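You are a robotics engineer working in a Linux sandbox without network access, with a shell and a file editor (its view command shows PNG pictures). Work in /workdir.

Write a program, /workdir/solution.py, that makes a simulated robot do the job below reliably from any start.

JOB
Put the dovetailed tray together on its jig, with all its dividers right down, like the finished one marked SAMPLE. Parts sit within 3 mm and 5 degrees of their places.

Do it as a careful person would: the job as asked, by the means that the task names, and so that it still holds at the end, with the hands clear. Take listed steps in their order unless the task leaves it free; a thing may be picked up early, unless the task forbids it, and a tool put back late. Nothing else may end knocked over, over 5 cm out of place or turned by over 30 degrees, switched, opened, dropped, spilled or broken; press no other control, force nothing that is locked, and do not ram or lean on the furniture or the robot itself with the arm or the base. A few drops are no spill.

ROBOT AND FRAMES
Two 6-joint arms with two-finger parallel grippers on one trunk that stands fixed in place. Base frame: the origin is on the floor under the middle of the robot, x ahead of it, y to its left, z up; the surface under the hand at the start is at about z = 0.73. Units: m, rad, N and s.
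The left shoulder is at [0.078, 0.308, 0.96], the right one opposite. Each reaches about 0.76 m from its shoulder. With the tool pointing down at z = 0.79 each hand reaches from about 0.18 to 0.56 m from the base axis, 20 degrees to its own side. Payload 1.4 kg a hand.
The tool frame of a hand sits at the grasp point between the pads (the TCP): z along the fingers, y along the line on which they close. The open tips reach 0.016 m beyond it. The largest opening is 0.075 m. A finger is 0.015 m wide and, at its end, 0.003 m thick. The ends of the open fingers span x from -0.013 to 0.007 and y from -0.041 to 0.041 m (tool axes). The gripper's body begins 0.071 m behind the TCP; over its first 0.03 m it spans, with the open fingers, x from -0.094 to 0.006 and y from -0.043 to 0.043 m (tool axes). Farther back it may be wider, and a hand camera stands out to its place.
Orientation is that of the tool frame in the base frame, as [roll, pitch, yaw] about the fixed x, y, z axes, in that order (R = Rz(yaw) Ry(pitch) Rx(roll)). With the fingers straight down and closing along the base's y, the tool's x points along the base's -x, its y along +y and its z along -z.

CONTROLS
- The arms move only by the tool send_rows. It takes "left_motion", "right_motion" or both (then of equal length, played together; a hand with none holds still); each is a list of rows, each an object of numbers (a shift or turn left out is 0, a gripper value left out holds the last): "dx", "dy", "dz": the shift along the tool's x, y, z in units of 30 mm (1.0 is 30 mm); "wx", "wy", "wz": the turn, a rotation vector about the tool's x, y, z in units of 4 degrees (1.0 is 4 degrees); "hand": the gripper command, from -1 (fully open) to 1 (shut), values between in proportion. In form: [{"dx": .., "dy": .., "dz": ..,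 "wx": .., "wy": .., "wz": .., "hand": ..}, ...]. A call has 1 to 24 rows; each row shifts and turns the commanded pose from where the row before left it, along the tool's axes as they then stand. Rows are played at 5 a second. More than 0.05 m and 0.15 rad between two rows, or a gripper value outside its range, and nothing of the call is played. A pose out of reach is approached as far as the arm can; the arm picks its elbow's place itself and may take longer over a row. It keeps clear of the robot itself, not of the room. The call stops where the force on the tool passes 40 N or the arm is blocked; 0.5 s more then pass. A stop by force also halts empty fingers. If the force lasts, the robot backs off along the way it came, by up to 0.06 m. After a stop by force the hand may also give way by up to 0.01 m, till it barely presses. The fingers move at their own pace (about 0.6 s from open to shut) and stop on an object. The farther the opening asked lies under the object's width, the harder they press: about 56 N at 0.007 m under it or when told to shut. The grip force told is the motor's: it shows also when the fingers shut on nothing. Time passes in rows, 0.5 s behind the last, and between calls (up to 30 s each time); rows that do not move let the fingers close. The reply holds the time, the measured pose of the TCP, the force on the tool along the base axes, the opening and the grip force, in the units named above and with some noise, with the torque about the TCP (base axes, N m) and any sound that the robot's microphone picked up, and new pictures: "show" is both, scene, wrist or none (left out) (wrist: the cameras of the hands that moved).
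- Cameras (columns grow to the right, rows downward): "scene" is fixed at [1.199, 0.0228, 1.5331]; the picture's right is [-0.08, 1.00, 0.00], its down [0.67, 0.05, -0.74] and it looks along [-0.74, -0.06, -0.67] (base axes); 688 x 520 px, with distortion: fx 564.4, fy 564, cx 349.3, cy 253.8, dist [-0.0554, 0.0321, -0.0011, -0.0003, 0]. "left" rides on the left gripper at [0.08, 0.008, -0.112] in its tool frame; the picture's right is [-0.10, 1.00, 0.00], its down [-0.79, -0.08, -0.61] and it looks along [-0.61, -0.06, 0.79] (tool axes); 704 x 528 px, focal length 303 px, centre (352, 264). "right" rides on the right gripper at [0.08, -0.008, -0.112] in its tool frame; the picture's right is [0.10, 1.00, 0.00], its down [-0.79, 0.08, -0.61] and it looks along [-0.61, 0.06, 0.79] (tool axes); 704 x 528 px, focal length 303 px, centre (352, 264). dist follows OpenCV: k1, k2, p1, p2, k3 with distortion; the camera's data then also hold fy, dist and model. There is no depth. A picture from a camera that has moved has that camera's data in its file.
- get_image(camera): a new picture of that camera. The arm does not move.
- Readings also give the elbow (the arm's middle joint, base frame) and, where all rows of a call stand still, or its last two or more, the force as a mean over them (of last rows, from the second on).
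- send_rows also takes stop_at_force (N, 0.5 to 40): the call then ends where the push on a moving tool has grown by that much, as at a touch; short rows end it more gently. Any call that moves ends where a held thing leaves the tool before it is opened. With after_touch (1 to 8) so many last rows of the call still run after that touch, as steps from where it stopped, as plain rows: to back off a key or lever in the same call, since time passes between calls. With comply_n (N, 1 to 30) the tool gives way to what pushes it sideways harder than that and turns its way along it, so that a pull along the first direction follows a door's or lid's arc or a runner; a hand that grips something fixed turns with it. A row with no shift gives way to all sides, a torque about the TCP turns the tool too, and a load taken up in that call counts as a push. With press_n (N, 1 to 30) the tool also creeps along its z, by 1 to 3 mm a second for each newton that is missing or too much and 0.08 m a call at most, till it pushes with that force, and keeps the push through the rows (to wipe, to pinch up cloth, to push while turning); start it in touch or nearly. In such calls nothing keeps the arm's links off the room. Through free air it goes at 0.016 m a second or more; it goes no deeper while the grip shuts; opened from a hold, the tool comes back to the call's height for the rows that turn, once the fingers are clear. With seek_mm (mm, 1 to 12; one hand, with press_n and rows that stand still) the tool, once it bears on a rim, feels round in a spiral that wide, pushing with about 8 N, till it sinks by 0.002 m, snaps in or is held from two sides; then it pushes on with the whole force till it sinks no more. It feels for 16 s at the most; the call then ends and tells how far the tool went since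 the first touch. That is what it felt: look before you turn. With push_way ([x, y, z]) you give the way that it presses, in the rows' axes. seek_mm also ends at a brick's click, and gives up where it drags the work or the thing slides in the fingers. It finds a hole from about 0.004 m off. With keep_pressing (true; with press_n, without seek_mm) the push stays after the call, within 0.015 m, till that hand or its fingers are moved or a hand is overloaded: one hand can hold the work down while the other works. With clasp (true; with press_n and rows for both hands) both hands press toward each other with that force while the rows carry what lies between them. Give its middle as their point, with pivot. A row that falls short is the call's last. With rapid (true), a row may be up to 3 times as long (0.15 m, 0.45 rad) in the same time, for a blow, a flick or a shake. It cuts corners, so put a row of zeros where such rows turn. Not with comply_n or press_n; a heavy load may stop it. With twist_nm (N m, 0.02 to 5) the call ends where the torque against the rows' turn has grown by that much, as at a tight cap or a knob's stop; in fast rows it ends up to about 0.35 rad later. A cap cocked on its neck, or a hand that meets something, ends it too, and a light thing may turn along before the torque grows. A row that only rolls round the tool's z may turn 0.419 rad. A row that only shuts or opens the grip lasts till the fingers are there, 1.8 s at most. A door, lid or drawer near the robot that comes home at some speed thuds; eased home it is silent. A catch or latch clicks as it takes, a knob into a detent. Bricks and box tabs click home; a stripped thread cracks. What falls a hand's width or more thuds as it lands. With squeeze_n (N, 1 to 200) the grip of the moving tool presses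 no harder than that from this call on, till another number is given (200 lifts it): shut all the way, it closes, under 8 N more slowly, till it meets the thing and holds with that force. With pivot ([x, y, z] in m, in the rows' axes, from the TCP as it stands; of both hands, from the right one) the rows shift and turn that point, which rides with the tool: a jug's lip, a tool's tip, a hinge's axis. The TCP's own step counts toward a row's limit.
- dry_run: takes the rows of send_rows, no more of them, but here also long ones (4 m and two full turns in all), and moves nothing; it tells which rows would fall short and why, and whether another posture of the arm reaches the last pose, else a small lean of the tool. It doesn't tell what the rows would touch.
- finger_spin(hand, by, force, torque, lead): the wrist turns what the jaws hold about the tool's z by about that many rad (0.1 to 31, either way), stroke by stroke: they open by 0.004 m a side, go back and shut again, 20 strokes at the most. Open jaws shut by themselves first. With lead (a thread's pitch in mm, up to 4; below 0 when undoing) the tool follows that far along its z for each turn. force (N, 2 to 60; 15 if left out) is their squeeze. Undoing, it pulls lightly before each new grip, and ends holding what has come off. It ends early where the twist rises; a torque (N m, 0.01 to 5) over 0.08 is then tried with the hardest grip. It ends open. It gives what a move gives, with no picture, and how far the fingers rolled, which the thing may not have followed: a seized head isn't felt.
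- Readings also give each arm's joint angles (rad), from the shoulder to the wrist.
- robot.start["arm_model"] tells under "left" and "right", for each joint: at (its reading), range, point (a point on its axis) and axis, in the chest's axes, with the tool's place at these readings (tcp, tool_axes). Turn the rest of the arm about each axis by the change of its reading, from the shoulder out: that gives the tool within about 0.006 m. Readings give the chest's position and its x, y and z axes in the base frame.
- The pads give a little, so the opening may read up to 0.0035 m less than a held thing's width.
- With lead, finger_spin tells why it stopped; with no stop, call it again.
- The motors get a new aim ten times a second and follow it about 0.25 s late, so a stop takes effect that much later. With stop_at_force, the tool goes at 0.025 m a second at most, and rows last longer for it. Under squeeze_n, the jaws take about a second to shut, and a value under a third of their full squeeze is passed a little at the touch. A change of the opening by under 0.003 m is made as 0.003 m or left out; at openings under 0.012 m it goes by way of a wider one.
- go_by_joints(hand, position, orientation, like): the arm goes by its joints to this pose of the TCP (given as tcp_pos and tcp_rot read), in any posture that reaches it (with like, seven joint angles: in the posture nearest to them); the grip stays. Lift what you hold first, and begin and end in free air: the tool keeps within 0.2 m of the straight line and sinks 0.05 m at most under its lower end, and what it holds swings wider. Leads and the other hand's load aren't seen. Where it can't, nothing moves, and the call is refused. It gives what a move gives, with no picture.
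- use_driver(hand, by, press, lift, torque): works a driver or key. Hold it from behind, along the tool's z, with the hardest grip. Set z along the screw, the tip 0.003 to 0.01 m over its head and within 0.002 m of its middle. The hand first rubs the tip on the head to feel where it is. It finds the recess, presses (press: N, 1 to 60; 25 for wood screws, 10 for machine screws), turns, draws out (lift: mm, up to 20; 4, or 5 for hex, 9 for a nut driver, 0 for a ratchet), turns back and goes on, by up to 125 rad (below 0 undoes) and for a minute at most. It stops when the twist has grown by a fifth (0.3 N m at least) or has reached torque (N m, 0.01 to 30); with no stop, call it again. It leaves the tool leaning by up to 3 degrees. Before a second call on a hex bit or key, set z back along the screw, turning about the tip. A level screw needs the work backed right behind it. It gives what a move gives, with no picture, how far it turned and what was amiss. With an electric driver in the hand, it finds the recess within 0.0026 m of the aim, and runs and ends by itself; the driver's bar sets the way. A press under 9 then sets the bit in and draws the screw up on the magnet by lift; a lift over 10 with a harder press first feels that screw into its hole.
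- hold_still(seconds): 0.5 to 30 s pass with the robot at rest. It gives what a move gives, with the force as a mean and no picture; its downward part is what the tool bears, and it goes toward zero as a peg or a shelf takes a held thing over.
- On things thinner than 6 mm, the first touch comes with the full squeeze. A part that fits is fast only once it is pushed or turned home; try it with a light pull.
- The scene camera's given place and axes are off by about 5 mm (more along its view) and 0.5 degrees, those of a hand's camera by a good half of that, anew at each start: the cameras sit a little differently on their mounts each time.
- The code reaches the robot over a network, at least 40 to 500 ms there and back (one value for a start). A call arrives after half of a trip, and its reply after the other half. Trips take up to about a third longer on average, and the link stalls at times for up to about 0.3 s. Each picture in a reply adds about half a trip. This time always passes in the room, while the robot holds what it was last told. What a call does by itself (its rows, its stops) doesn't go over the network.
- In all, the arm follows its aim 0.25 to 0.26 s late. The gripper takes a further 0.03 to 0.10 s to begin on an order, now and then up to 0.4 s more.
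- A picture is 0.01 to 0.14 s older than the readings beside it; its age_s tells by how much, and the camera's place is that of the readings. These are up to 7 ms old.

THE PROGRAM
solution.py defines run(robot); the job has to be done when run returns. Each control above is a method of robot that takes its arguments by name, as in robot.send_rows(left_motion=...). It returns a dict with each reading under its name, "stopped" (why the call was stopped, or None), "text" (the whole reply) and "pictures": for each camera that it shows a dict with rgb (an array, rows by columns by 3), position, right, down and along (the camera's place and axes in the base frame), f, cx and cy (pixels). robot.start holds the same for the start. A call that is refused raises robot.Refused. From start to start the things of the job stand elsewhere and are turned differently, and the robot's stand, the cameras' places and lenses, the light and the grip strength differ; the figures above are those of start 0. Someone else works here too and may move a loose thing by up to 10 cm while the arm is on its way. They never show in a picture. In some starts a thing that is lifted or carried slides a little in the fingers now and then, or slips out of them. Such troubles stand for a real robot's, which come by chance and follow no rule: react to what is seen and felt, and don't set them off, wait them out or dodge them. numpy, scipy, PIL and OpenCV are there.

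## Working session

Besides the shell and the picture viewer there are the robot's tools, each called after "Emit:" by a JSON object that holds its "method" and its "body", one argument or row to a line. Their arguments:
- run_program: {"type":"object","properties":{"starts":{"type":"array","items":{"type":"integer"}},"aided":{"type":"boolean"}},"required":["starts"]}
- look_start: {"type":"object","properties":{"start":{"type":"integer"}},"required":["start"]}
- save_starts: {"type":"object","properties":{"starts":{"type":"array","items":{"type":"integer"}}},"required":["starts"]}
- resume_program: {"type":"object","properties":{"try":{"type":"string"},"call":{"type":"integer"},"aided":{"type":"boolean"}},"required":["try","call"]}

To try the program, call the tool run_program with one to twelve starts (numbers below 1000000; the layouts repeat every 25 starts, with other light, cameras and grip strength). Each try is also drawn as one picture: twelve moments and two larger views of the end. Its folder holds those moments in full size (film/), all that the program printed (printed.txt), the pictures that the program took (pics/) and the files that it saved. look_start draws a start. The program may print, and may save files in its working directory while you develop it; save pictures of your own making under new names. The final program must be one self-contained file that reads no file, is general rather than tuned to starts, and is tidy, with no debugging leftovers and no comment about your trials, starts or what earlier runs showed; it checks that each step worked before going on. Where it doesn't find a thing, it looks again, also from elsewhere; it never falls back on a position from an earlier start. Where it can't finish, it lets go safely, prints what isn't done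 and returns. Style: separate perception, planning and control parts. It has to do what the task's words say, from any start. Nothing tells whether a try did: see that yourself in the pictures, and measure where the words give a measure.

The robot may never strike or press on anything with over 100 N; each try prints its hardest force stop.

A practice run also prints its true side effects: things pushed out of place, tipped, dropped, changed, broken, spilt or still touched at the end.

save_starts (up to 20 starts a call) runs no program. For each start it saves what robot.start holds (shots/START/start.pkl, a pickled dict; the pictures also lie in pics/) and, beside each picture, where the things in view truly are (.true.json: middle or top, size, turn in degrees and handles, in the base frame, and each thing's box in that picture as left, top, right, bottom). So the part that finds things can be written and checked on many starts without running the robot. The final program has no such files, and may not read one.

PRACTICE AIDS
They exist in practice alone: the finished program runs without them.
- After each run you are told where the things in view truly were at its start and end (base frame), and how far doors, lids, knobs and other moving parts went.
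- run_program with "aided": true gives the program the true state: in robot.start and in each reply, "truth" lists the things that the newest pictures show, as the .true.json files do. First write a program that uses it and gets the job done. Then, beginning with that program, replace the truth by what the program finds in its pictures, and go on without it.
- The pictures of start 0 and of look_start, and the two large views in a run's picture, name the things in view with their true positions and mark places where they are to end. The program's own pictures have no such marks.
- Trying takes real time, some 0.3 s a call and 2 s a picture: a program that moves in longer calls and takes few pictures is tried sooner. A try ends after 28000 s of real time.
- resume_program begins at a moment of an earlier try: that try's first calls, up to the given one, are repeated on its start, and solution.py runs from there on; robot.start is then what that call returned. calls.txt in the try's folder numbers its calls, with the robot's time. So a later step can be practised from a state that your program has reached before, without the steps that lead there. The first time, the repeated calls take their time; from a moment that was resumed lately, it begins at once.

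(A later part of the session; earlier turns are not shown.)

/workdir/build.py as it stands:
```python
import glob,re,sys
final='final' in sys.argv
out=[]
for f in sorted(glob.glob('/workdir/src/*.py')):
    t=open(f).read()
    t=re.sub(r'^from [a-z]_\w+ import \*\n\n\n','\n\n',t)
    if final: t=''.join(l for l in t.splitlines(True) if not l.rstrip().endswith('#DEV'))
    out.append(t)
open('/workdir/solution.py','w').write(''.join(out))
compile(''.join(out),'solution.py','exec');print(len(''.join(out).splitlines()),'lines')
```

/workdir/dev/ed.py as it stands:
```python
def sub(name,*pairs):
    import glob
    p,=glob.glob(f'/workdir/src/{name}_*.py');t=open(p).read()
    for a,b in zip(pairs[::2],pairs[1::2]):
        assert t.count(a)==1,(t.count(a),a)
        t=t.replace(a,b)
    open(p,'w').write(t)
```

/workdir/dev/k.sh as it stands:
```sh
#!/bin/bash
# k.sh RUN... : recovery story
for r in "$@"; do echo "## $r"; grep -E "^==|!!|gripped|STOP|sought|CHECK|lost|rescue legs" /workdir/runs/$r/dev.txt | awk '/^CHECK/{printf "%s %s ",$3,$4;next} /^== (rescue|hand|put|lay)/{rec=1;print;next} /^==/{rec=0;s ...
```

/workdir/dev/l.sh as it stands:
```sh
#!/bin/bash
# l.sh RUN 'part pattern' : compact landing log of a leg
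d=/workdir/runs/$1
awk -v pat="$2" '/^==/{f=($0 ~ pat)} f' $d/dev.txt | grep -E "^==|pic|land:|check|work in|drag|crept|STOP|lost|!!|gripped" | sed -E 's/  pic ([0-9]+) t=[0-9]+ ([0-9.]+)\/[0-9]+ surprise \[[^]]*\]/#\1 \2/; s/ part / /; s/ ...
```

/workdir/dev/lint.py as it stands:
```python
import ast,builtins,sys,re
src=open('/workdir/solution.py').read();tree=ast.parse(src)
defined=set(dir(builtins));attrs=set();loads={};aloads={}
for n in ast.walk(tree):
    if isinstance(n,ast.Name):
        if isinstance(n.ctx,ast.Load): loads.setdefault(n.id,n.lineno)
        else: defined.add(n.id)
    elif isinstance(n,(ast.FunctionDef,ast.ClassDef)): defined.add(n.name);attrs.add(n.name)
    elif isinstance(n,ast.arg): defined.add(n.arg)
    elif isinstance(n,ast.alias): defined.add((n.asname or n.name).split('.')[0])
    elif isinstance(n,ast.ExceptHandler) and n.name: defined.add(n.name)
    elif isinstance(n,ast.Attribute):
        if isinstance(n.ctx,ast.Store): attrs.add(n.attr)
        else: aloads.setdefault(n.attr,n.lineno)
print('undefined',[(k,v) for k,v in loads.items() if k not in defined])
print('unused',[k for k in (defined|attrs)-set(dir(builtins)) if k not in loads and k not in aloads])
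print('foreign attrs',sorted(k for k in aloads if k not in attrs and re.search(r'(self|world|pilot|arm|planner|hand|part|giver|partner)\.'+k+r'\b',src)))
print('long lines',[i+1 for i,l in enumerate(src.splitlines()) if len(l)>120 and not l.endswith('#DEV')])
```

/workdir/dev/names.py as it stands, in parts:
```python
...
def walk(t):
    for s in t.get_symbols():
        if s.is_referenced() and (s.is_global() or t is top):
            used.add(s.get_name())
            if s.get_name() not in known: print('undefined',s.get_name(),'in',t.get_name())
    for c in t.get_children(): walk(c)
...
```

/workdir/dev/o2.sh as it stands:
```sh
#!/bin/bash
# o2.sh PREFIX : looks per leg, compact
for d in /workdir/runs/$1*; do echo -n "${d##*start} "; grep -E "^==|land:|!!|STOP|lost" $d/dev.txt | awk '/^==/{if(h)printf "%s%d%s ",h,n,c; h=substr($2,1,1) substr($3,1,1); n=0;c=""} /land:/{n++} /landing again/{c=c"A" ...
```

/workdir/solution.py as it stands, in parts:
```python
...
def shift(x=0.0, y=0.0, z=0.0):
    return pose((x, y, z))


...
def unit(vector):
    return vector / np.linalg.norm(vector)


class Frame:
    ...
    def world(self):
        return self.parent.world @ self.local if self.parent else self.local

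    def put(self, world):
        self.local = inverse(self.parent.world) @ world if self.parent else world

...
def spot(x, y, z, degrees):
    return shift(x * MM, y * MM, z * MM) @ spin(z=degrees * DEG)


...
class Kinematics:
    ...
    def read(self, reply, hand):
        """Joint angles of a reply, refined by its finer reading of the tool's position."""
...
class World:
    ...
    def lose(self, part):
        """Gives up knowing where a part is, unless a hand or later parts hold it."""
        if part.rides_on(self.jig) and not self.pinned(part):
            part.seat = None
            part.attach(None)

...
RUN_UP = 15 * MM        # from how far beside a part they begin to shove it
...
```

```bash
cd /workdir; dev/o2.sh 029 | cut -c1-260; grep -h "  check " runs/029*/dev.txt | tr -d '[]' | awk '{n++;for(i=2;i<=7;i++){a=$i<0?-$i:$i; if(a>m[i])m[i]=a}} END{printf "%d checks max:",n;for(i=2;i<=7;i++)printf " %s",m[i];print ""}'; grep -h "  check " runs/029*/dev.txt | tr -d '[]' | awk '$4>0.8||$4<-0.8||$5>2||$5<-2' | head -12
```

```text
726 sd3 fs8 ns0[T:dev drop  ]S rs0 ho0 pb2 ns4 sd2 re8 le0[T:dev drop  ]S le8 fl5 nl0[T:dev drop  ]S rl0 pb4 nl10 sd6 sd8 sd7 sd5 M=0
727 sd0[T:dev drop  ]S rs0 pb8 sd2 fs4 ns5 sd3 re10 le0[T:dev drop  ]S re0 ho0 pb3 le8 fl13 nl7 sd10 sd0[T:dev drop  ]S rs0 pb5 sd8 sd8 sd8 M=10
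728 sd0[T:dev drop  ]S fs8 ns5 sd2 re9 le0[T:dev drop  ]SS re0 ho0 pb3 le10 fl6 nl7 sd0[T:dev drop  ]S rs0 pb3 sd7 sd9 sd5 sd6 M=10
729 sd3 fs6 ns0[T:dev drop  ]S ns5 sd3 re16 le8 fl7 nl10 sd0[T:dev drop  ]S sd7 sd0[T:dev drop  ]S rs0 pb4 sd8 sd6 sd7 M=1
731 fs5 ns0[T:dev drop  ]S rs0 pb6 ns5 sd2 re10 sd3 le6 fl6 nl8 sd11 sd0[T:dev drop  ]S rs0 pb3 sd9 sd5 sd8 M=14
732 sd4 fs0[T:dev drop  ]S rs0[T:stopped in row 9]S rs0 pb3 fs8 ns6 sd3 re5 le9 fl0[T:dev drop  ]S rl0[T:the fingers missed the] rl0[T:stopped in row 10]S rl0 ho0 pb3 fl9 nl8 sd5 sd8 sd0[T:dev drop  ]S sd7 sd6 M=11
734 sd3 fs4 ns7 sd3 re7 sd2 le6 fl9 nl0[T:dev drop  ]S rl0 ho0[T:a long divider isn't] ho0[T:the fingers missed the] ho0[T:a long divider isn't] ho0[T:a long divider isn't][T:stopped in row 10]S M=7
738 sd2 fs8 ns5 sd3 re8 le0[T:dev drop  ]S re0 pb10A sd3 le20A fl0[T:dev drop  ]S fl6 nl0[T:dev drop  ]S rl0 ho0 pb3 nl8 sd7 sd7 sd6 sd5 M=7
739 sd3 fs4 ns0[T:dev drop  ]S rs0 ho0 pb2 ns6 sd3 re7 sd3 le6 fl26A nl0[T:dev drop  ]S rl0 ho0 pb3 nl12 sd0[T:dev drop  ]S sd6 sd5 sd7 sd6 M=19
740 sd2 fs0[T:dev drop  ]S rs0 ho0 pb18AAAA fs5 ns4 sd2 re7 le0[T:dev drop  ]S re0 ho0 pb3 le7 fl8 nl6 sd0[T:dev drop  ]S rb0S rb0S rb0S rb0S rb0S rs0 ho0 pb5 sd6 sd6 sd6 sd6 M=11
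742 sd2 fs3 ns11 sd3 re7 sd0[T:dev drop  ]S re0 ho0 pb3 le10 fl5 nl6 sd8 sd1[T:dev drop  ]S sd0[T:dev drop  ]S rs0 ho0 pb2 sd7 sd6 M=8
744 sd3 fs5 ns0[T:dev drop  ]S ns4 sd2 re0[T:dev drop  ]SSS re0 ho0 pb5 rs0 ho0[T:a pose is out] ho0 pb8A ns5 sd3 re7 sd2 le8 fl6 nl6 sd0[T:dev drop  ]S rb0S rs0 ho0 pb4 sd5 sd5 sd5 sd6 M=13
178 checks max: 2 3.7 0.7 5.7 0.3 0.7
  check -0.1 3.7 0.6 -5.7 -0.1 0.0
  check 0.6 0.1 -0.1 3.0 0.3 -0.2
  check -0.2 2.0 0.5 -3.4 -0.2 -0.1
  check -0.1 3.1 0.3 -5.2 0.1 -0.0
  check 0.0 2.0 0.4 -2.9 0.1 0.0
```

```bash
cd /workdir; cat src/d_kinematics.py
```

```text
from c_vision import *


# ============================================================================
# Kinematics
# ============================================================================

JOINTS = [0, 1, 3, 4, 5, 6]
SWING, SHOULDER, ELBOW, PITCH, ROLL, TWIST = range(6)
LEAST_BEND = 0.15  # of the elbow


def read_tool(reply, hand):
    return pose(reply[hand + "_tcp_pos"], Rotation.from_euler("xyz", reply[hand + "_tcp_rot"]).as_matrix())


def angle_about(axis, a, b):
    """Angle that turns vector a toward vector b about an axis."""
    across = axis[0] * (a[1] * b[2] - a[2] * b[1]) + axis[1] * (a[2] * b[0] - a[0] * b[2]) \
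        + axis[2] * (a[0] * b[1] - a[1] * b[0])
    return math.atan2(across, a @ b - (a @ axis) * (b @ axis))


class Kinematics:
    """An arm with a vertical swing, three parallel pitch joints, and a roll and a twist that cross."""

    def __init__(self, start, hand):
        model = start["arm_model"][hand]
        chest = pose(start["chest position"], Rotation.from_matrix(np.array(start["chest axes"]).T).as_matrix())
        self.rest = np.array(model["at"])[JOINTS]
        self.limits = np.array(model["range"])[JOINTS]
        self.points = apply(chest, np.array(model["point"])[JOINTS])
        self.axes = np.array([unit(chest[:3, :3] @ model["axis"][j]) for j in JOINTS])
        self.tool = chest @ pose(model["tcp"], Rotation.from_matrix(np.array(model["tool_axes"]).T).as_matrix())
        twist = self.axes[TWIST]
        self.wrist = self.points[TWIST] + twist * (twist @ (self.points[ROLL] - self.points[TWIST]))
        self.wrist_in_tool = apply(inverse(self.tool), self.wrist)
        self.upper, self.fore = np.diff(self.points[SHOULDER:PITCH + 1], axis=0)
        self.straight = self.rest[ELBOW] - angle_about(self.axes[ELBOW], self.upper, self.fore)

    def chain(self, q):
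        """Pose of the tool, and point and direction of every joint's axis."""
        rotation, position, points, axes = np.eye(3), np.zeros(3), [], []
        for axis, point, angle in zip(self.axes, self.points, q - self.rest):
            points.append(rotation @ point + position)
            axes.append(rotation @ axis)
            rotation = rotation @ turn(axis * angle)
            position = points[-1] - rotation @ point
        return pose(position, rotation) @ self.tool, np.array(points), np.array(axes)

    def forward(self, q):
        return self.chain(q)[0]

    def jacobian(self, q, point=None):
        tool, points, axes = self.chain(q)
        return np.vstack([np.cross(axes, (tool[:3, 3] if point is None else point) - points).T, axes.T])

    def inverse(self, tool):
        """Joint angles, elbow up, for a pose of the tool; where it is too far, the arm stretches toward it."""
        swing, pitch, roll, twist = self.axes[[SWING, PITCH, ROLL, TWIST]]
        base = self.points[SWING]
        wrist = apply(tool, self.wrist_in_tool) - base
        q = np.zeros(6)
        q[SWING] = angle_about(swing, self.wrist - base, wrist)
        back = turn(-swing * q[SWING])
        rotation = back @ tool[:3, :3] @ self.tool[:3, :3].T
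        pointing = rotation @ twist
        level = np.cross(pitch, roll) * np.sign(np.cross(pitch, roll) @ twist)
        sideways = pointing @ pitch
        q[ROLL] = angle_about(roll, twist, level * math.sqrt(max(0, 1 - sideways ** 2)) + pitch * sideways)
        rolled = turn(roll * q[ROLL])
        total = angle_about(pitch, rolled @ twist, pointing)
        pitched = turn(pitch * total)
        q[TWIST] = angle_about(twist, roll, (pitched @ rolled).T @ rotation @ roll)
        reach = back @ wrist + base - pitched @ (self.wrist - self.points[PITCH]) - self.points[SHOULDER]
        a, b = np.linalg.norm(self.upper), np.linalg.norm(self.fore)
        bend = (reach @ reach - a * a - b * b) / (2 * a * b)
        q[ELBOW] = self.straight + math.acos(np.clip(bend, -1, math.cos(LEAST_BEND))) - self.rest[ELBOW]
        q[SHOULDER] = angle_about(pitch, self.upper + turn(pitch * q[ELBOW]) @ self.fore, reach)
        q[PITCH] = total - q[SHOULDER] - q[ELBOW]
        return wrapped(q + self.rest)

    def margin(self, q):
        """Angle left to the nearest joint limit or to the straight elbow."""
        return min((q - self.limits[:, 0]).min(), (self.limits[:, 1] - q).min(),
                   (q[ELBOW] - self.straight - LEAST_BEND) / 2)

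    def read(self, reply, hand):
        """Joint angles of a reply, refined by its finer reading of the tool's position."""
        q = np.array(reply[hand + "_joint angles"])[JOINTS]
        model, read = self.forward(q), read_tool(reply, hand)
        weight = np.r_[[1 / 0.00008] * 3, [1 / 0.0004] * 3]
        error = np.r_[read[:3, 3] - model[:3, 3], rotvec(read[:3, :3] @ model[:3, :3].T)]
        system = np.vstack([self.jacobian(q) * weight[:, None], np.eye(6) / 0.0004])
        return q + np.linalg.lstsq(system, np.r_[error * weight, np.zeros(6)], rcond=None)[0]


class Calibration:
    """Learns from the hand camera where the tool truly is for given joint readings."""

    PRIOR = np.r_[[0.025] * 6, 0.0, 0.04, 0.06, 0.1, 0.1, 0.0, spread(8, 0.4), spread(2, 0.4)]
    RIPPLE, NOISE = spread(2, 0.3), spread(1.2, 0.2)

    def __init__(self, kinematics):
        self.kinematics, self.samples = kinematics, []
        self.weights = self.last_miss = None

    def _features(self, q):
        """Effects on the tool of offsets of the joints, their sag, and offsets of the base and of the tool."""
        tool, points, axes = self.kinematics.chain(q)
        levers = np.cross(axes, tool[:3, 3] - points)
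        joints = np.vstack([levers.T, axes.T])
        base, hand = np.eye(6), np.kron(np.eye(2), tool[:3, :3])
        base[:3, 3:] = np.cross(np.eye(3), tool[:3, 3] - points[SHOULDER]).T
        return np.hstack([joints, joints * levers[:, 2], base, hand]) * self.PRIOR

    def _covariance(self, q, features):
        closeness = np.exp(-((self.qs - q) ** 2).sum(1) / (2 * 0.4 ** 2))
        return features @ self.features.T + np.kron(closeness, np.diag(self.RIPPLE ** 2))

    def _error(self, q):
        if self.weights is None:
            return np.zeros(6)
        recent = math.exp(-((self.qs[-1] - q) ** 2).sum() / (2 * 0.3 ** 2))
        return self._covariance(q, self._features(q)) @ self.weights + recent * self.last_miss

    def add(self, q, true_tool):
        read = self.kinematics.forward(q)
        error = np.r_[true_tool[:3, 3] - read[:3, 3], rotvec(true_tool[:3, :3] @ read[:3, :3].T)]
        elsewhere = [sample for sample in self.samples if np.abs(sample[0] - q).max() > 0.06]
        self.samples = elsewhere[-50:] + [(q, self._features(q), error)]
        qs, features, errors = zip(*self.samples)
        self.qs, self.features = np.array(qs), np.vstack(features)
        matrix = np.vstack(list(map(self._covariance, qs, features))) + np.diag(np.tile(self.NOISE ** 2, len(qs)))
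        self.weights = np.linalg.solve(matrix, np.concatenate(errors))
        self.last_miss = self.weights[-6:] * self.NOISE ** 2

    def forward(self, q):
        read, error = self.kinematics.forward(q), self._error(q)
        return pose(read[:3, 3] + error[:3], turn(error[3:]) @ read[:3, :3])

    def inverse(self, tool):
        """Joint readings that put the true tool at a pose."""
        q = self.kinematics.inverse(tool)
        for _ in range(4):
            error = self._error(q)
            q = self.kinematics.inverse(pose(tool[:3, 3] - error[:3], turn(-error[3:]) @ tool[:3, :3]))
        return q
```

```bash
cd /workdir; cat dev/l.sh | tail -2 | cut -c1-300; dev/l.sh 029_start739 'far long divider' | cut -c1-175 | head -34; dev/k.sh 029_start740 | grep "shove" | cut -c1-120
```

```text
d=/workdir/runs/$1
awk -v pat="$2" '/^==/{f=($0 ~ pat)} f' $d/dev.txt | grep -E "^==|pic|land:|check|work in|drag|crept|STOP|lost|!!|gripped" | sed -E 's/  pic ([0-9]+) t=[0-9]+ ([0-9.]+)\/[0-9]+ surprise \[[^]]*\]/#\1 \2/; s/ part / /; s/  land: lat/  L/; s/roll/r/; s/0\.0/0/g' | awk '/^#/{if(p)print p; p=$0; next} /
== far long divider left cost 0.4 grasp [-2.6 0 25.6 0 152.0 0] lean 0 short 0
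#106 0.94 0.76/102 [0.6 -0 0 0.2 -0 -0.1] ERR [-0.4 -0.1 0 -0.1 0.2 0]
#107 0.84 0.69/159 [0.4 0 0.1 0.1 -0 -0.1] ERR [-0.7 -0 0.1 -0.1 0.1 0]
  gripped 5.2 58.0
#108 0.94 0.75/237 [-0.2 0.1 0 -0.4 0 0.2] ERR [-0 0 0.3 0 0.6 1.0]
#109 0.85 0.78/271 [-0.5 -0 0.3 -0.3 0.2 0.1] ERR [-1.4 0.4 0.3 0.1 0.8 1.0]
#110 0.86 0.77/244 [-0.4 -0.1 0.3 -0.3 0.1 0.1] ERR [-0.7 -0 0.1 -0.6 0.2 1.0]  L [2.4 0.7 -1.1] h [7.0 7.2] r 0.2 b 0
#111 0.84 0.68/145 [-0.3 -0.1 0.2 -0.3 0 0.1] ERR [-0.6 0.6 0.6 -0 0.9 1.0]  L [1.3 4.5 4.6] h [11.1 10.2] r 0.8 b 0
#112 0.85 0.73/145 [-0.3 -0.1 0.3 -0.3 0 0] ERR [-1.0 -0.5 0.8 -0.1 0.6 1.0]  L [0.8 2.1 2.1] h [8.7 6.9] r -0.4 b 0
#113 0.86 0.70/145 [-0.3 -0.1 0.2 -0.3 -0 0] ERR [-0.6 0.6 -0.1 -0 0.8 0]  L [1.3 2.1 2.2] h [1.5 0.4] r -0.8 b 0
    drag 0 bearing 1.0 wedged False
#114 0.85 0.69/145 [-0.3 -0.1 0.2 -0.3 -0 0] ERR [-0.6 0.6 -0.1 -0.1 0.8 0]  L [1.3 2.0 2.1] h [1.5 0.4] r -0.8 b 0
    drag 1 bearing 1.0 wedged True
#115 0.87 0.77/255 [-0.2 -0.1 0.1 -0.4 -0.1 0.1] ERR [-1.1 -0 0.4 0 2.1 2.0]  L [-1.5 -3.1 -2.7] h [5.2 1.8] r -1.9 b 0
    drag 0 bearing 0 wedged False
#116 0.86 0.70/145 [-0.3 -0.1 0.2 -0.4 -0.1 0] ERR [-0.9 0.8 0.2 -0.4 0.9 1.0]  L [0.9 2.9 1.7] h [2.0 0.4] r -0.8 b 0
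    drag 0 bearing 1.0 wedged False
#117 0.86 0.73/144 [-0.3 -0.1 0.2 -0.3 -0.1 0] ERR [-0.9 0.1 0.1 -0.3 1.1 1.0]  L [1.0 1.9 1.3] h [1.9 0.4] r -1.0 b 0
    drag 0 bearing 1.0 wedged False
#118 0.87 0.69/145 [-0.3 -0.1 0.2 -0.3 -0.1 0] ERR [-0.9 0.7 0.2 -0 1.3 1.0]  L [0.9 0.9 1.1] h [2.0 0.4] r -1.3 b 0
    drag 0 bearing 1.0 wedged False
#119 0.87 0.73/145 [-0.4 -0.1 0.2 -0.3 -0 0] ERR [-1.0 0.7 0.3 -0.1 1.3 1.0]  L [0.9 1.2 1.0] h [2.1 0.4] r -1.2 b 0
    drag 1 bearing 1.0 wedged True
#120 0.87 0.76/256 [-0.3 -0.1 0.2 -0.4 -0.1 0.1] ERR [-0.2 0.5 0.7 -0.1 2.2 2.0]  L [-1.6 -2.5 -2.3] h [5.5 1.8] r -1.9 b 0
    drag 0 bearing 0 wedged False
#121 0.86 0.71/145 [-0.4 -0.1 0.2 -0.4 -0 0.1] ERR [-0.9 0.9 0.9 -0.1 1.0 1.0]  L [2.0 3.4 3.2] h [3.3 2.4] r -1.0 b 0
    drag 0 bearing 0 wedged False
#122 0.86 0.72/144 [-0.3 -0.1 0.2 -0.3 -0.1 0] ERR [-0.3 0.7 0.3 -0.1 2.1 2.0]  L [-0.6 -1.1 -1.2] h [3.8 0.7] r -1.9 b 0
    drag 0 bearing 1.0 wedged False
#123 0.86 0.69/145 [-0.3 -0.1 0.2 -0.3 -0.1 0] ERR [-0.7 0.6 0.5 -0.1 1.7 1.0]  L [-0 0.9 0.8] h [2.9 0.2] r -1.5 b 0
    drag 0 bearing 1.0 wedged False
#124 0.87 0.67/145 [-0.3 -0.1 0.2 -0.3 -0.1 -0] ERR [-0.5 0.3 0.6 0 1.8 1.0]  L [1.3 0.3 0.5] h [1.3 -0.1] r -1.8 b 0
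    drag 0 bearing 1.0 wedged False
#125 0.88 0.76/145 [-0.4 -0.1 0.2 -0.3 -0.1 -0] ERR [-0.8 0.1 0.4 -0.1 2.0 2.0]  L [0.9 0.2 0] h [1.4 -0.5] r -1.9 b 0
== rescue by shove short divider right [-47 -0 0] [10.3 -164.4 25.2 68.4 -0.3 0.6]
== rescue by shove short divider right [23 16 0] [-11.0 -163.9 25.4 -0.2 -101.1 148.8]
== rescue by shove short divider right [47 0 0] [0.1 -164.5 25.0 0.1 101.0 -148.9]
== rescue by shove short divider right [-23 16 0] [5.5 -164.3 25.1 -0.2 -101.0 148.9]
== rescue by shove short divider right [-27 -0 0] [-9.9 -164.1 25.5 68.9 0.0 0.3]
```

```bash
cd /workdir/dev; python - <<'E'
from ed import sub
sub('f','(distance + RUN_UP / 2)','(distance + RUN_UP)')
sub('h','''        part.put(shift(*way) @ part.world)
        self.world.lose(part)
        for travel in (way, way - unit(way) * RUN_UP):
''','''        shoved = way - unit(way) * RUN_UP
        part.put(shift(*shoved) @ part.world)
        self.world.lose(part)
        for travel in (way, shoved):
''')
sub('j','SWEEP = [spot(','# Where about the jig, and how turned, a part is sought that isn\'t near the place where it was lost.\nSWEEP = [spot(')
E
: > faults.txt; rm -rf modes; cd ..; python build.py final; python dev/lint.py; grep -nE "dev\b|DEV|open\(|pickle|truth|TODO|print\(" solution.py; python - <<'E'
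import ast
t=ast.parse(open('/workdir/solution.py').read())
for f in ast.walk(t):
    if isinstance(f,ast.FunctionDef):
        st={n.id for n in ast.walk(f) if isinstance(n,ast.Name) and isinstance(n.ctx,ast.Store)}|{a.arg for a in f.args.args}
        ld={n.id for n in ast.walk(f) if isinstance(n,ast.Name) and isinstance(n.ctx,ast.Load)}
        if st-ld-{'_'}: print(f.name,st-ld-{'_'})
E
grep -n -B4 -A1 "^class Landing" solution.py; grep -nE "^# [A-Z].*" solution.py | grep -E "Perception|Planning|Control|Kinem|job|Models|Rigid"; cp solution.py dev/final_030.py; rm -rf src_v6; cp -r src src_v6
```

```text
2391 lines
undefined []
unused ['_']
foreign attrs ['COARSE', 'ENDS', 'HOVER', 'NOISE', 'PRIOR', 'RIPPLE', 'T']
long lines []
2283:            print(f"Trouble: {trouble}")
2376:                print(f"Trouble: {trouble}")
2391:    print("Not done: " + ", ".join(missing) if missing else "The tray is assembled.")
1944-        self.rise(free=False)
1945-        self.arm.grip(part.kind.thickness + JAW_ROOM)
1946-
1947-
1948:class Landing:
1949-    """Lowers a held part onto a stop, or by `sink` into it, dragging it over the rim where it misses."""
25:# Rigid transforms
116:# Models of the jig, the parts and the gripper (drawn in mm)
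356:# Perception: fitting the models to the edges in a picture
703:# Kinematics
850:# Perception: what is where
1173:# Planning: grasps, set-downs and routes
1498:# Control: moving a soft arm whose joints stick
1707:# Control: moving a hand by sight
2112:# The job
```

Emit:
{"method": "run_program", "body": {
  "starts": [800,801,802,803,804,805,806,807,808,809,810,814]
}}

```text
start 800: the program ran to its end; ended at 782 s after 525 calls; force stops 0; side effects: none; picture: runs/030_start800/film.png
truly, at the start (base frame, m): tray side middle [0.56, 0.245, 0.78], turned 0.0 degrees; tray side middle [0.56, 0.195, 0.78], turned 0.0 degrees; tray end middle [0.53, -0.411, 0.784], turned -90.0 degrees; tray end middle [0.53, -0.456, 0.784], turned -90.0 degrees; long divider middle [0.56, 0.149, 0.78], turned 0.0 degrees; long divider middle [0.56, 0.105, 0.78], turned 0.0 degrees; short divider middle [0.53, -0.263, 0.78], turned 0.0 degrees; short divider middle [0.53, -0.299, 0.78], turned 0.0 degrees; short divider middle [0.53, -0.335, 0.78], turned 0.0 degrees; short divider middle [0.53, -0.371, 0.78], turned 0.0 degrees
truly, at the end (base frame, m): tray side middle [0.458, -0.095, 0.782], turned -90.0 degrees; tray side middle [0.601, -0.095, 0.782], turned 90.0 degrees; tray end middle [0.529, -0.199, 0.786], turned 90.0 degrees; tray end middle [0.529, 0.009, 0.786], turned -90.0 degrees; long divider middle [0.508, -0.095, 0.782], turned -90.0 degrees; long divider middle [0.551, -0.095, 0.782], turned 90.0 degrees; short divider middle [0.529, -0.035, 0.782], turned 0.0 degrees; short divider middle [0.529, -0.075, 0.782], turned 0.0 degrees; short divider middle [0.529, -0.115, 0.782], turned 0.0 degrees; short divider middle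 [0.529, -0.154, 0.782], turned 0.0 degrees; tray bottom middle [0.529, -0.095, 0.756], turned -90.0 degrees; dovetail jig board middle [0.56, -0.095, 0.752], turned -90.0 degrees
Trouble: stopped in row 9 (left hand): the held thing left the tool; the commanded pose is now the measured one
The tray is assembled.

start 801: the program ran to its end; ended at 628 s after 432 calls; force stops 0; side effects: none; picture: runs/030_start801/film.png
truly, at the start (base frame, m): tray side middle [0.56, 0.245, 0.78], turned 0.0 degrees; tray side middle [0.56, 0.195, 0.78], turned 0.0 degrees; tray end middle [0.53, -0.411, 0.784], turned -90.0 degrees; tray end middle [0.53, -0.456, 0.784], turned -90.0 degrees; long divider middle [0.56, 0.149, 0.78], turned 0.0 degrees; long divider middle [0.56, 0.105, 0.78], turned 0.0 degrees; short divider middle [0.53, -0.263, 0.78], turned 0.0 degrees; short divider middle [0.53, -0.299, 0.78], turned 0.0 degrees; short divider middle [0.53, -0.335, 0.78], turned 0.0 degrees; short divider middle [0.53, -0.371, 0.78], turned 0.0 degrees
truly, at the end (base frame, m): tray side middle [0.458, -0.096, 0.782], turned -90.0 degrees; tray side middle [0.601, -0.096, 0.782], turned 90.0 degrees; tray end middle [0.529, -0.2, 0.786], turned 90.0 degrees; tray end middle [0.529, 0.008, 0.786], turned -90.0 degrees; long divider middle [0.508, -0.096, 0.782], turned -90.0 degrees; long divider middle [0.551, -0.096, 0.782], turned 90.0 degrees; short divider middle [0.529, -0.036, 0.782], turned 0.0 degrees; short divider middle [0.529, -0.075, 0.782], turned 0.0 degrees; short divider middle [0.53, -0.116, 0.782], turned 0.0 degrees; short divider middle [0.529, -0.156, 0.782], turned 0.0 degrees; tray bottom middle [0.529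, -0.095, 0.756], turned -90.0 degrees; dovetail jig board middle [0.56, -0.095, 0.752], turned -90.0 degrees
The tray is assembled.

start 802: the program ran to its end; ended at 587 s after 455 calls; force stops 0; side effects: none; picture: runs/030_start802/film.png
truly, at the start (base frame, m): tray side middle [0.56, 0.345, 0.78], turned 0.0 degrees; tray side middle [0.56, 0.295, 0.78], turned 0.0 degrees; tray end middle [0.53, -0.311, 0.784], turned -90.0 degrees; tray end middle [0.53, -0.356, 0.784], turned -90.0 degrees; long divider middle [0.56, 0.249, 0.78], turned 0.0 degrees; long divider middle [0.56, 0.205, 0.78], turned 0.0 degrees; short divider middle [0.53, -0.163, 0.78], turned 0.0 degrees; short divider middle [0.53, -0.199, 0.78], turned 0.0 degrees; short divider middle [0.53, -0.235, 0.78], turned 0.0 degrees; short divider middle [0.53, -0.271, 0.78], turned 0.0 degrees
truly, at the end (base frame, m): tray side middle [0.458, 0.004, 0.782], turned -90.0 degrees; tray side middle [0.601, 0.004, 0.782], turned 90.0 degrees; tray end middle [0.529, -0.1, 0.786], turned 90.0 degrees; tray end middle [0.529, 0.108, 0.786], turned -90.0 degrees; long divider middle [0.508, 0.004, 0.782], turned -90.0 degrees; long divider middle [0.551, 0.004, 0.782], turned -90.0 degrees; short divider middle [0.529, 0.024, 0.782], turned 0.0 degrees; short divider middle [0.529, -0.016, 0.782], turned 0.0 degrees; short divider middle [0.53, -0.056, 0.782], turned 0.0 degrees; short divider middle [0.529, 0.064, 0.782], turned 0.0 degrees
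The tray is assembled.

start 803: the program ran to its end; ended at 606 s after 451 calls; force stops 0; side effects: none; picture: runs/030_start803/film.png
truly, at the start (base frame, m): tray side middle [0.51, 0.345, 0.78], turned 0.0 degrees; tray side middle [0.51, 0.295, 0.78], turned 0.0 degrees; tray end middle [0.48, -0.311, 0.784], turned -90.0 degrees; tray end middle [0.48, -0.356, 0.784], turned -90.0 degrees; long divider middle [0.51, 0.249, 0.78], turned 0.0 degrees; long divider middle [0.51, 0.205, 0.78], turned 0.0 degrees; short divider middle [0.48, -0.163, 0.78], turned 0.0 degrees; short divider middle [0.48, -0.199, 0.78], turned 0.0 degrees; short divider middle [0.48, -0.235, 0.78], turned 0.0 degrees; short divider middle [0.48, -0.271, 0.78], turned 0.0 degrees; tray bottom middle [0.48, 0.005, 0.756], turned -90.0 degrees; dovetail jig board middle [0.51, 0.005, 0.752], turned -90.0 degrees
truly, at the end (base frame, m): tray side middle [0.408, 0.005, 0.782], turned -90.0 degrees; tray side middle [0.551, 0.005, 0.782], turned 90.0 degrees; tray end middle [0.479, -0.099, 0.786], turned 90.0 degrees; tray end middle [0.48, 0.109, 0.786], turned -90.0 degrees; long divider middle [0.458, 0.005, 0.782], turned -90.0 degrees; long divider middle [0.501, 0.005, 0.782], turned -90.0 degrees; short divider middle [0.479, 0.065, 0.782], turned 0.0 degrees; short divider middle [0.48, 0.025, 0.782], turned 0.0 degrees; short divider middle [0.479, -0.016, 0.782], turned 0.0 degrees; short divider middle [0.479, -0.055, 0.782], turned 0.0 degrees
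The tray is assembled.

start 804: the program ran to its end; ended at 671 s after 458 calls; force stops 0; side effects: none; picture: runs/030_start804/film.png
truly, at the start (base frame, m): tray side middle [0.56, 0.295, 0.78], turned 0.0 degrees; tray side middle [0.56, 0.245, 0.78], turned 0.0 degrees; tray end middle [0.53, -0.361, 0.784], turned -90.0 degrees; tray end middle [0.53, -0.406, 0.784], turned -90.0 degrees; long divider middle [0.56, 0.199, 0.78], turned 0.0 degrees; long divider middle [0.56, 0.155, 0.78], turned 0.0 degrees; short divider middle [0.53, -0.213, 0.78], turned 0.0 degrees; short divider middle [0.53, -0.249, 0.78], turned 0.0 degrees; short divider middle [0.53, -0.285, 0.78], turned 0.0 degrees; short divider middle [0.53, -0.321, 0.78], turned 0.0 degrees
truly, at the end (base frame, m): tray side middle [0.458, -0.045, 0.782], turned -90.0 degrees; tray side middle [0.601, -0.045, 0.782], turned 90.0 degrees; tray end middle [0.529, -0.149, 0.786], turned 90.0 degrees; tray end middle [0.529, 0.059, 0.786], turned -90.0 degrees; long divider middle [0.508, -0.045, 0.782], turned -90.0 degrees; long divider middle [0.551, -0.045, 0.782], turned -90.0 degrees; short divider middle [0.53, 0.015, 0.782], turned 0.0 degrees; short divider middle [0.529, -0.026, 0.782], turned 0.0 degrees; short divider middle [0.53, -0.065, 0.782], turned 0.0 degrees; short divider middle [0.529, -0.105, 0.782], turned 0.0 degrees
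The tray is assembled.

start 805: the program ran to its end; ended at 763 s after 429 calls; force stops 0; side effects: none; picture: runs/030_start805/film.png
truly, at the start (base frame, m): tray side middle [0.51, 0.395, 0.78], turned 0.0 degrees; tray side middle [0.51, 0.345, 0.78], turned 0.0 degrees; tray end middle [0.48, -0.261, 0.784], turned -90.0 degrees; tray end middle [0.48, -0.306, 0.784], turned -90.0 degrees; long divider middle [0.51, 0.299, 0.78], turned 0.0 degrees; long divider middle [0.51, 0.255, 0.78], turned 0.0 degrees; short divider middle [0.48, -0.113, 0.78], turned 0.0 degrees; short divider middle [0.48, -0.149, 0.78], turned 0.0 degrees; short divider middle [0.48, -0.185, 0.78], turned 0.0 degrees; short divider middle [0.48, -0.221, 0.78], turned 0.0 degrees
truly, at the end (base frame, m): tray side middle [0.408, 0.055, 0.782], turned -90.0 degrees; tray side middle [0.551, 0.054, 0.782], turned 90.0 degrees; tray end middle [0.479, -0.049, 0.786], turned 90.0 degrees; tray end middle [0.479, 0.159, 0.786], turned -90.0 degrees; long divider middle [0.458, 0.055, 0.782], turned -90.0 degrees; long divider middle [0.501, 0.055, 0.782], turned -90.0 degrees; short divider middle [0.479, 0.074, 0.782], turned 0.0 degrees; short divider middle [0.479, 0.035, 0.782], turned 0.0 degrees; short divider middle [0.479, -0.005, 0.782], turned 0.0 degrees; short divider middle [0.48, 0.114, 0.782], turned 0.0 degrees; tray bottom middle [0.48, 0.055, 0.756], turned -90.0 degrees
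The tray is assembled.

start 806: the program ran to its end; ended at 727 s after 433 calls; force stops 0; side effects: none; picture: runs/030_start806/film.png
truly, at the start (base frame, m): tray side middle [0.51, 0.395, 0.78], turned 0.0 degrees; tray side middle [0.51, 0.345, 0.78], turned 0.0 degrees; tray end middle [0.48, -0.261, 0.784], turned -90.0 degrees; tray end middle [0.48, -0.306, 0.784], turned -90.0 degrees; long divider middle [0.51, 0.299, 0.78], turned 0.0 degrees; long divider middle [0.51, 0.255, 0.78], turned 0.0 degrees; short divider middle [0.48, -0.113, 0.78], turned 0.0 degrees; short divider middle [0.48, -0.149, 0.78], turned 0.0 degrees; short divider middle [0.48, -0.185, 0.78], turned 0.0 degrees; short divider middle [0.48, -0.221, 0.78], turned 0.0 degrees; tray bottom middle [0.48, 0.055, 0.756], turned -90.0 degrees; dovetail jig board middle [0.51, 0.055, 0.752], turned -90.0 degrees
truly, at the end (base frame, m): tray side middle [0.408, 0.055, 0.782], turned -90.0 degrees; tray side middle [0.551, 0.055, 0.782], turned 90.0 degrees; tray end middle [0.479, -0.049, 0.786], turned 90.0 degrees; tray end middle [0.479, 0.159, 0.786], turned -90.0 degrees; long divider middle [0.458, 0.055, 0.782], turned -90.0 degrees; long divider middle [0.501, 0.055, 0.782], turned -90.0 degrees; short divider middle [0.479, 0.075, 0.782], turned 0.0 degrees; short divider middle [0.479, 0.035, 0.782], turned 0.0 degrees; short divider middle [0.479, -0.005, 0.782], turned 0.0 degrees; short divider middle [0.479, 0.115, 0.782], turned 0.0 degrees; tray bottom middle [0.48, 0.055, 0.756], turned -90.0 degrees
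The tray is assembled.

start 807: the program ran to its end; ended at 641 s after 484 calls; force stops 0; side effects: none; picture: runs/030_start807/film.png
truly, at the start (base frame, m): tray side middle [0.56, 0.295, 0.78], turned 0.0 degrees; tray side middle [0.56, 0.245, 0.78], turned 0.0 degrees; tray end middle [0.53, -0.361, 0.784], turned -90.0 degrees; tray end middle [0.53, -0.406, 0.784], turned -90.0 degrees; long divider middle [0.56, 0.199, 0.78], turned 0.0 degrees; long divider middle [0.56, 0.155, 0.78], turned 0.0 degrees; short divider middle [0.53, -0.213, 0.78], turned 0.0 degrees; short divider middle [0.53, -0.249, 0.78], turned 0.0 degrees; short divider middle [0.53, -0.285, 0.78], turned 0.0 degrees; short divider middle [0.53, -0.321, 0.78], turned 0.0 degrees
truly, at the end (base frame, m): tray side middle [0.458, -0.045, 0.782], turned -90.0 degrees; tray side middle [0.601, -0.045, 0.782], turned 90.0 degrees; tray end middle [0.53, -0.149, 0.786], turned 90.0 degrees; tray end middle [0.53, 0.059, 0.786], turned -90.0 degrees; long divider middle [0.508, -0.045, 0.782], turned -90.0 degrees; long divider middle [0.551, -0.045, 0.782], turned -90.0 degrees; short divider middle [0.53, 0.015, 0.782], turned 0.0 degrees; short divider middle [0.53, -0.025, 0.782], turned 0.0 degrees; short divider middle [0.53, -0.065, 0.782], turned 0.0 degrees; short divider middle [0.53, -0.104, 0.782], turned 0.0 degrees
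The tray is assembled.

start 808: the program ran to its end; ended at 619 s after 459 calls; force stops 0; side effects: none; picture: runs/030_start808/film.png
truly, at the start (base frame, m): tray side middle [0.56, 0.295, 0.78], turned 0.0 degrees; tray side middle [0.56, 0.245, 0.78], turned 0.0 degrees; tray end middle [0.53, -0.361, 0.784], turned -90.0 degrees; tray end middle [0.53, -0.406, 0.784], turned -90.0 degrees; long divider middle [0.56, 0.199, 0.78], turned 0.0 degrees; long divider middle [0.56, 0.155, 0.78], turned 0.0 degrees; short divider middle [0.53, -0.213, 0.78], turned 0.0 degrees; short divider middle [0.53, -0.249, 0.78], turned 0.0 degrees; short divider middle [0.53, -0.285, 0.78], turned 0.0 degrees; short divider middle [0.53, -0.321, 0.78], turned 0.0 degrees
truly, at the end (base frame, m): tray side middle [0.601, -0.046, 0.782], turned 90.0 degrees; tray side middle [0.458, -0.046, 0.782], turned -90.0 degrees; tray end middle [0.529, -0.15, 0.786], turned 90.0 degrees; tray end middle [0.529, 0.058, 0.786], turned -90.0 degrees; long divider middle [0.508, -0.046, 0.782], turned -90.0 degrees; long divider middle [0.551, -0.046, 0.782], turned -90.0 degrees; short divider middle [0.529, 0.014, 0.782], turned 0.0 degrees; short divider middle [0.529, -0.026, 0.782], turned 0.0 degrees; short divider middle [0.529, -0.066, 0.782], turned 0.0 degrees; short divider middle [0.529, -0.106, 0.782], turned 0.0 degrees
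The tray is assembled.

start 809: the program ran to its end; ended at 676 s after 491 calls; force stops 0; side effects: none; picture: runs/030_start809/film.png
truly, at the start (base frame, m): tray side middle [0.56, 0.395, 0.78], turned 0.0 degrees; tray side middle [0.56, 0.345, 0.78], turned 0.0 degrees; tray end middle [0.53, -0.261, 0.784], turned -90.0 degrees; tray end middle [0.53, -0.306, 0.784], turned -90.0 degrees; long divider middle [0.56, 0.299, 0.78], turned 0.0 degrees; long divider middle [0.56, 0.255, 0.78], turned 0.0 degrees; short divider middle [0.53, -0.113, 0.78], turned 0.0 degrees; short divider middle [0.53, -0.149, 0.78], turned 0.0 degrees; short divider middle [0.53, -0.185, 0.78], turned 0.0 degrees; short divider middle [0.53, -0.221, 0.78], turned 0.0 degrees
truly, at the end (base frame, m): tray side middle [0.458, 0.055, 0.782], turned -90.0 degrees; tray side middle [0.601, 0.055, 0.782], turned 90.0 degrees; tray end middle [0.529, -0.049, 0.786], turned 90.0 degrees; tray end middle [0.529, 0.159, 0.786], turned -90.0 degrees; long divider middle [0.508, 0.055, 0.782], turned -90.0 degrees; long divider middle [0.551, 0.055, 0.782], turned -90.0 degrees; short divider middle [0.529, 0.035, 0.782], turned 0.0 degrees; short divider middle [0.529, -0.005, 0.782], turned 0.0 degrees; short divider middle [0.529, 0.074, 0.782], turned 0.0 degrees; short divider middle [0.529, 0.114, 0.782], turned 0.0 degrees
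The tray is assembled.

start 810: the program ran to its end; ended at 698 s after 462 calls; force stops 0; side effects: none; picture: runs/030_start810/film.png
truly, at the start (base frame, m): tray side middle [0.51, 0.395, 0.78], turned 0.0 degrees; tray side middle [0.51, 0.345, 0.78], turned 0.0 degrees; tray end middle [0.48, -0.261, 0.784], turned -90.0 degrees; tray end middle [0.48, -0.306, 0.784], turned -90.0 degrees; long divider middle [0.51, 0.299, 0.78], turned 0.0 degrees; long divider middle [0.51, 0.255, 0.78], turned 0.0 degrees; short divider middle [0.48, -0.113, 0.78], turned 0.0 degrees; short divider middle [0.48, -0.149, 0.78], turned 0.0 degrees; short divider middle [0.48, -0.185, 0.78], turned 0.0 degrees; short divider middle [0.48, -0.221, 0.78], turned 0.0 degrees
truly, at the end (base frame, m): tray side middle [0.408, 0.055, 0.782], turned -90.0 degrees; tray side middle [0.551, 0.055, 0.782], turned 90.0 degrees; tray end middle [0.479, -0.049, 0.786], turned 90.0 degrees; tray end middle [0.479, 0.159, 0.786], turned -90.0 degrees; long divider middle [0.458, 0.055, 0.782], turned -90.0 degrees; long divider middle [0.501, 0.055, 0.782], turned -90.0 degrees; short divider middle [0.479, 0.115, 0.782], turned 0.0 degrees; short divider middle [0.479, 0.075, 0.782], turned 0.0 degrees; short divider middle [0.479, 0.035, 0.782], turned 0.0 degrees; short divider middle [0.48, -0.005, 0.782], turned 0.0 degrees; tray bottom middle [0.48, 0.055, 0.756], turned -90.0 degrees; dovetail jig board middle [0.51, 0.055, 0.752], turned -90.0 degrees
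The tray is assembled.

start 814: the program ran to its end; ended at 618 s after 481 calls; force stops 0; side effects: none; picture: runs/030_start814/film.png
truly, at the start (base frame, m): tray side middle [0.56, 0.445, 0.78], turned 0.0 degrees; tray side middle [0.56, 0.395, 0.78], turned 0.0 degrees; tray end middle [0.53, -0.211, 0.784], turned -90.0 degrees; tray end middle [0.53, -0.256, 0.784], turned -90.0 degrees; long divider middle [0.56, 0.349, 0.78], turned 0.0 degrees; long divider middle [0.56, 0.305, 0.78], turned 0.0 degrees; short divider middle [0.53, -0.063, 0.78], turned 0.0 degrees; short divider middle [0.53, -0.099, 0.78], turned 0.0 degrees; short divider middle [0.53, -0.135, 0.78], turned 0.0 degrees; short divider middle [0.53, -0.171, 0.78], turned 0.0 degrees
truly, at the end (base frame, m): tray side middle [0.458, 0.105, 0.782], turned -90.0 degrees; tray side middle [0.601, 0.105, 0.782], turned 90.0 degrees; tray end middle [0.529, 0.001, 0.786], turned 90.0 degrees; tray end middle [0.529, 0.209, 0.786], turned -90.0 degrees; long divider middle [0.508, 0.105, 0.782], turned -90.0 degrees; long divider middle [0.551, 0.105, 0.782], turned -90.0 degrees; short divider middle [0.529, 0.165, 0.782], turned 0.0 degrees; short divider middle [0.529, 0.125, 0.782], turned 0.0 degrees; short divider middle [0.529, 0.045, 0.782], turned 0.0 degrees; short divider middle [0.529, 0.085, 0.782], turned 0.0 degrees; tray bottom middle [0.53, 0.105, 0.756], turned -90.0 degrees; dovetail jig board middle [0.56, 0.105, 0.752], turned -90.0 degrees
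The tray is assembled.
```

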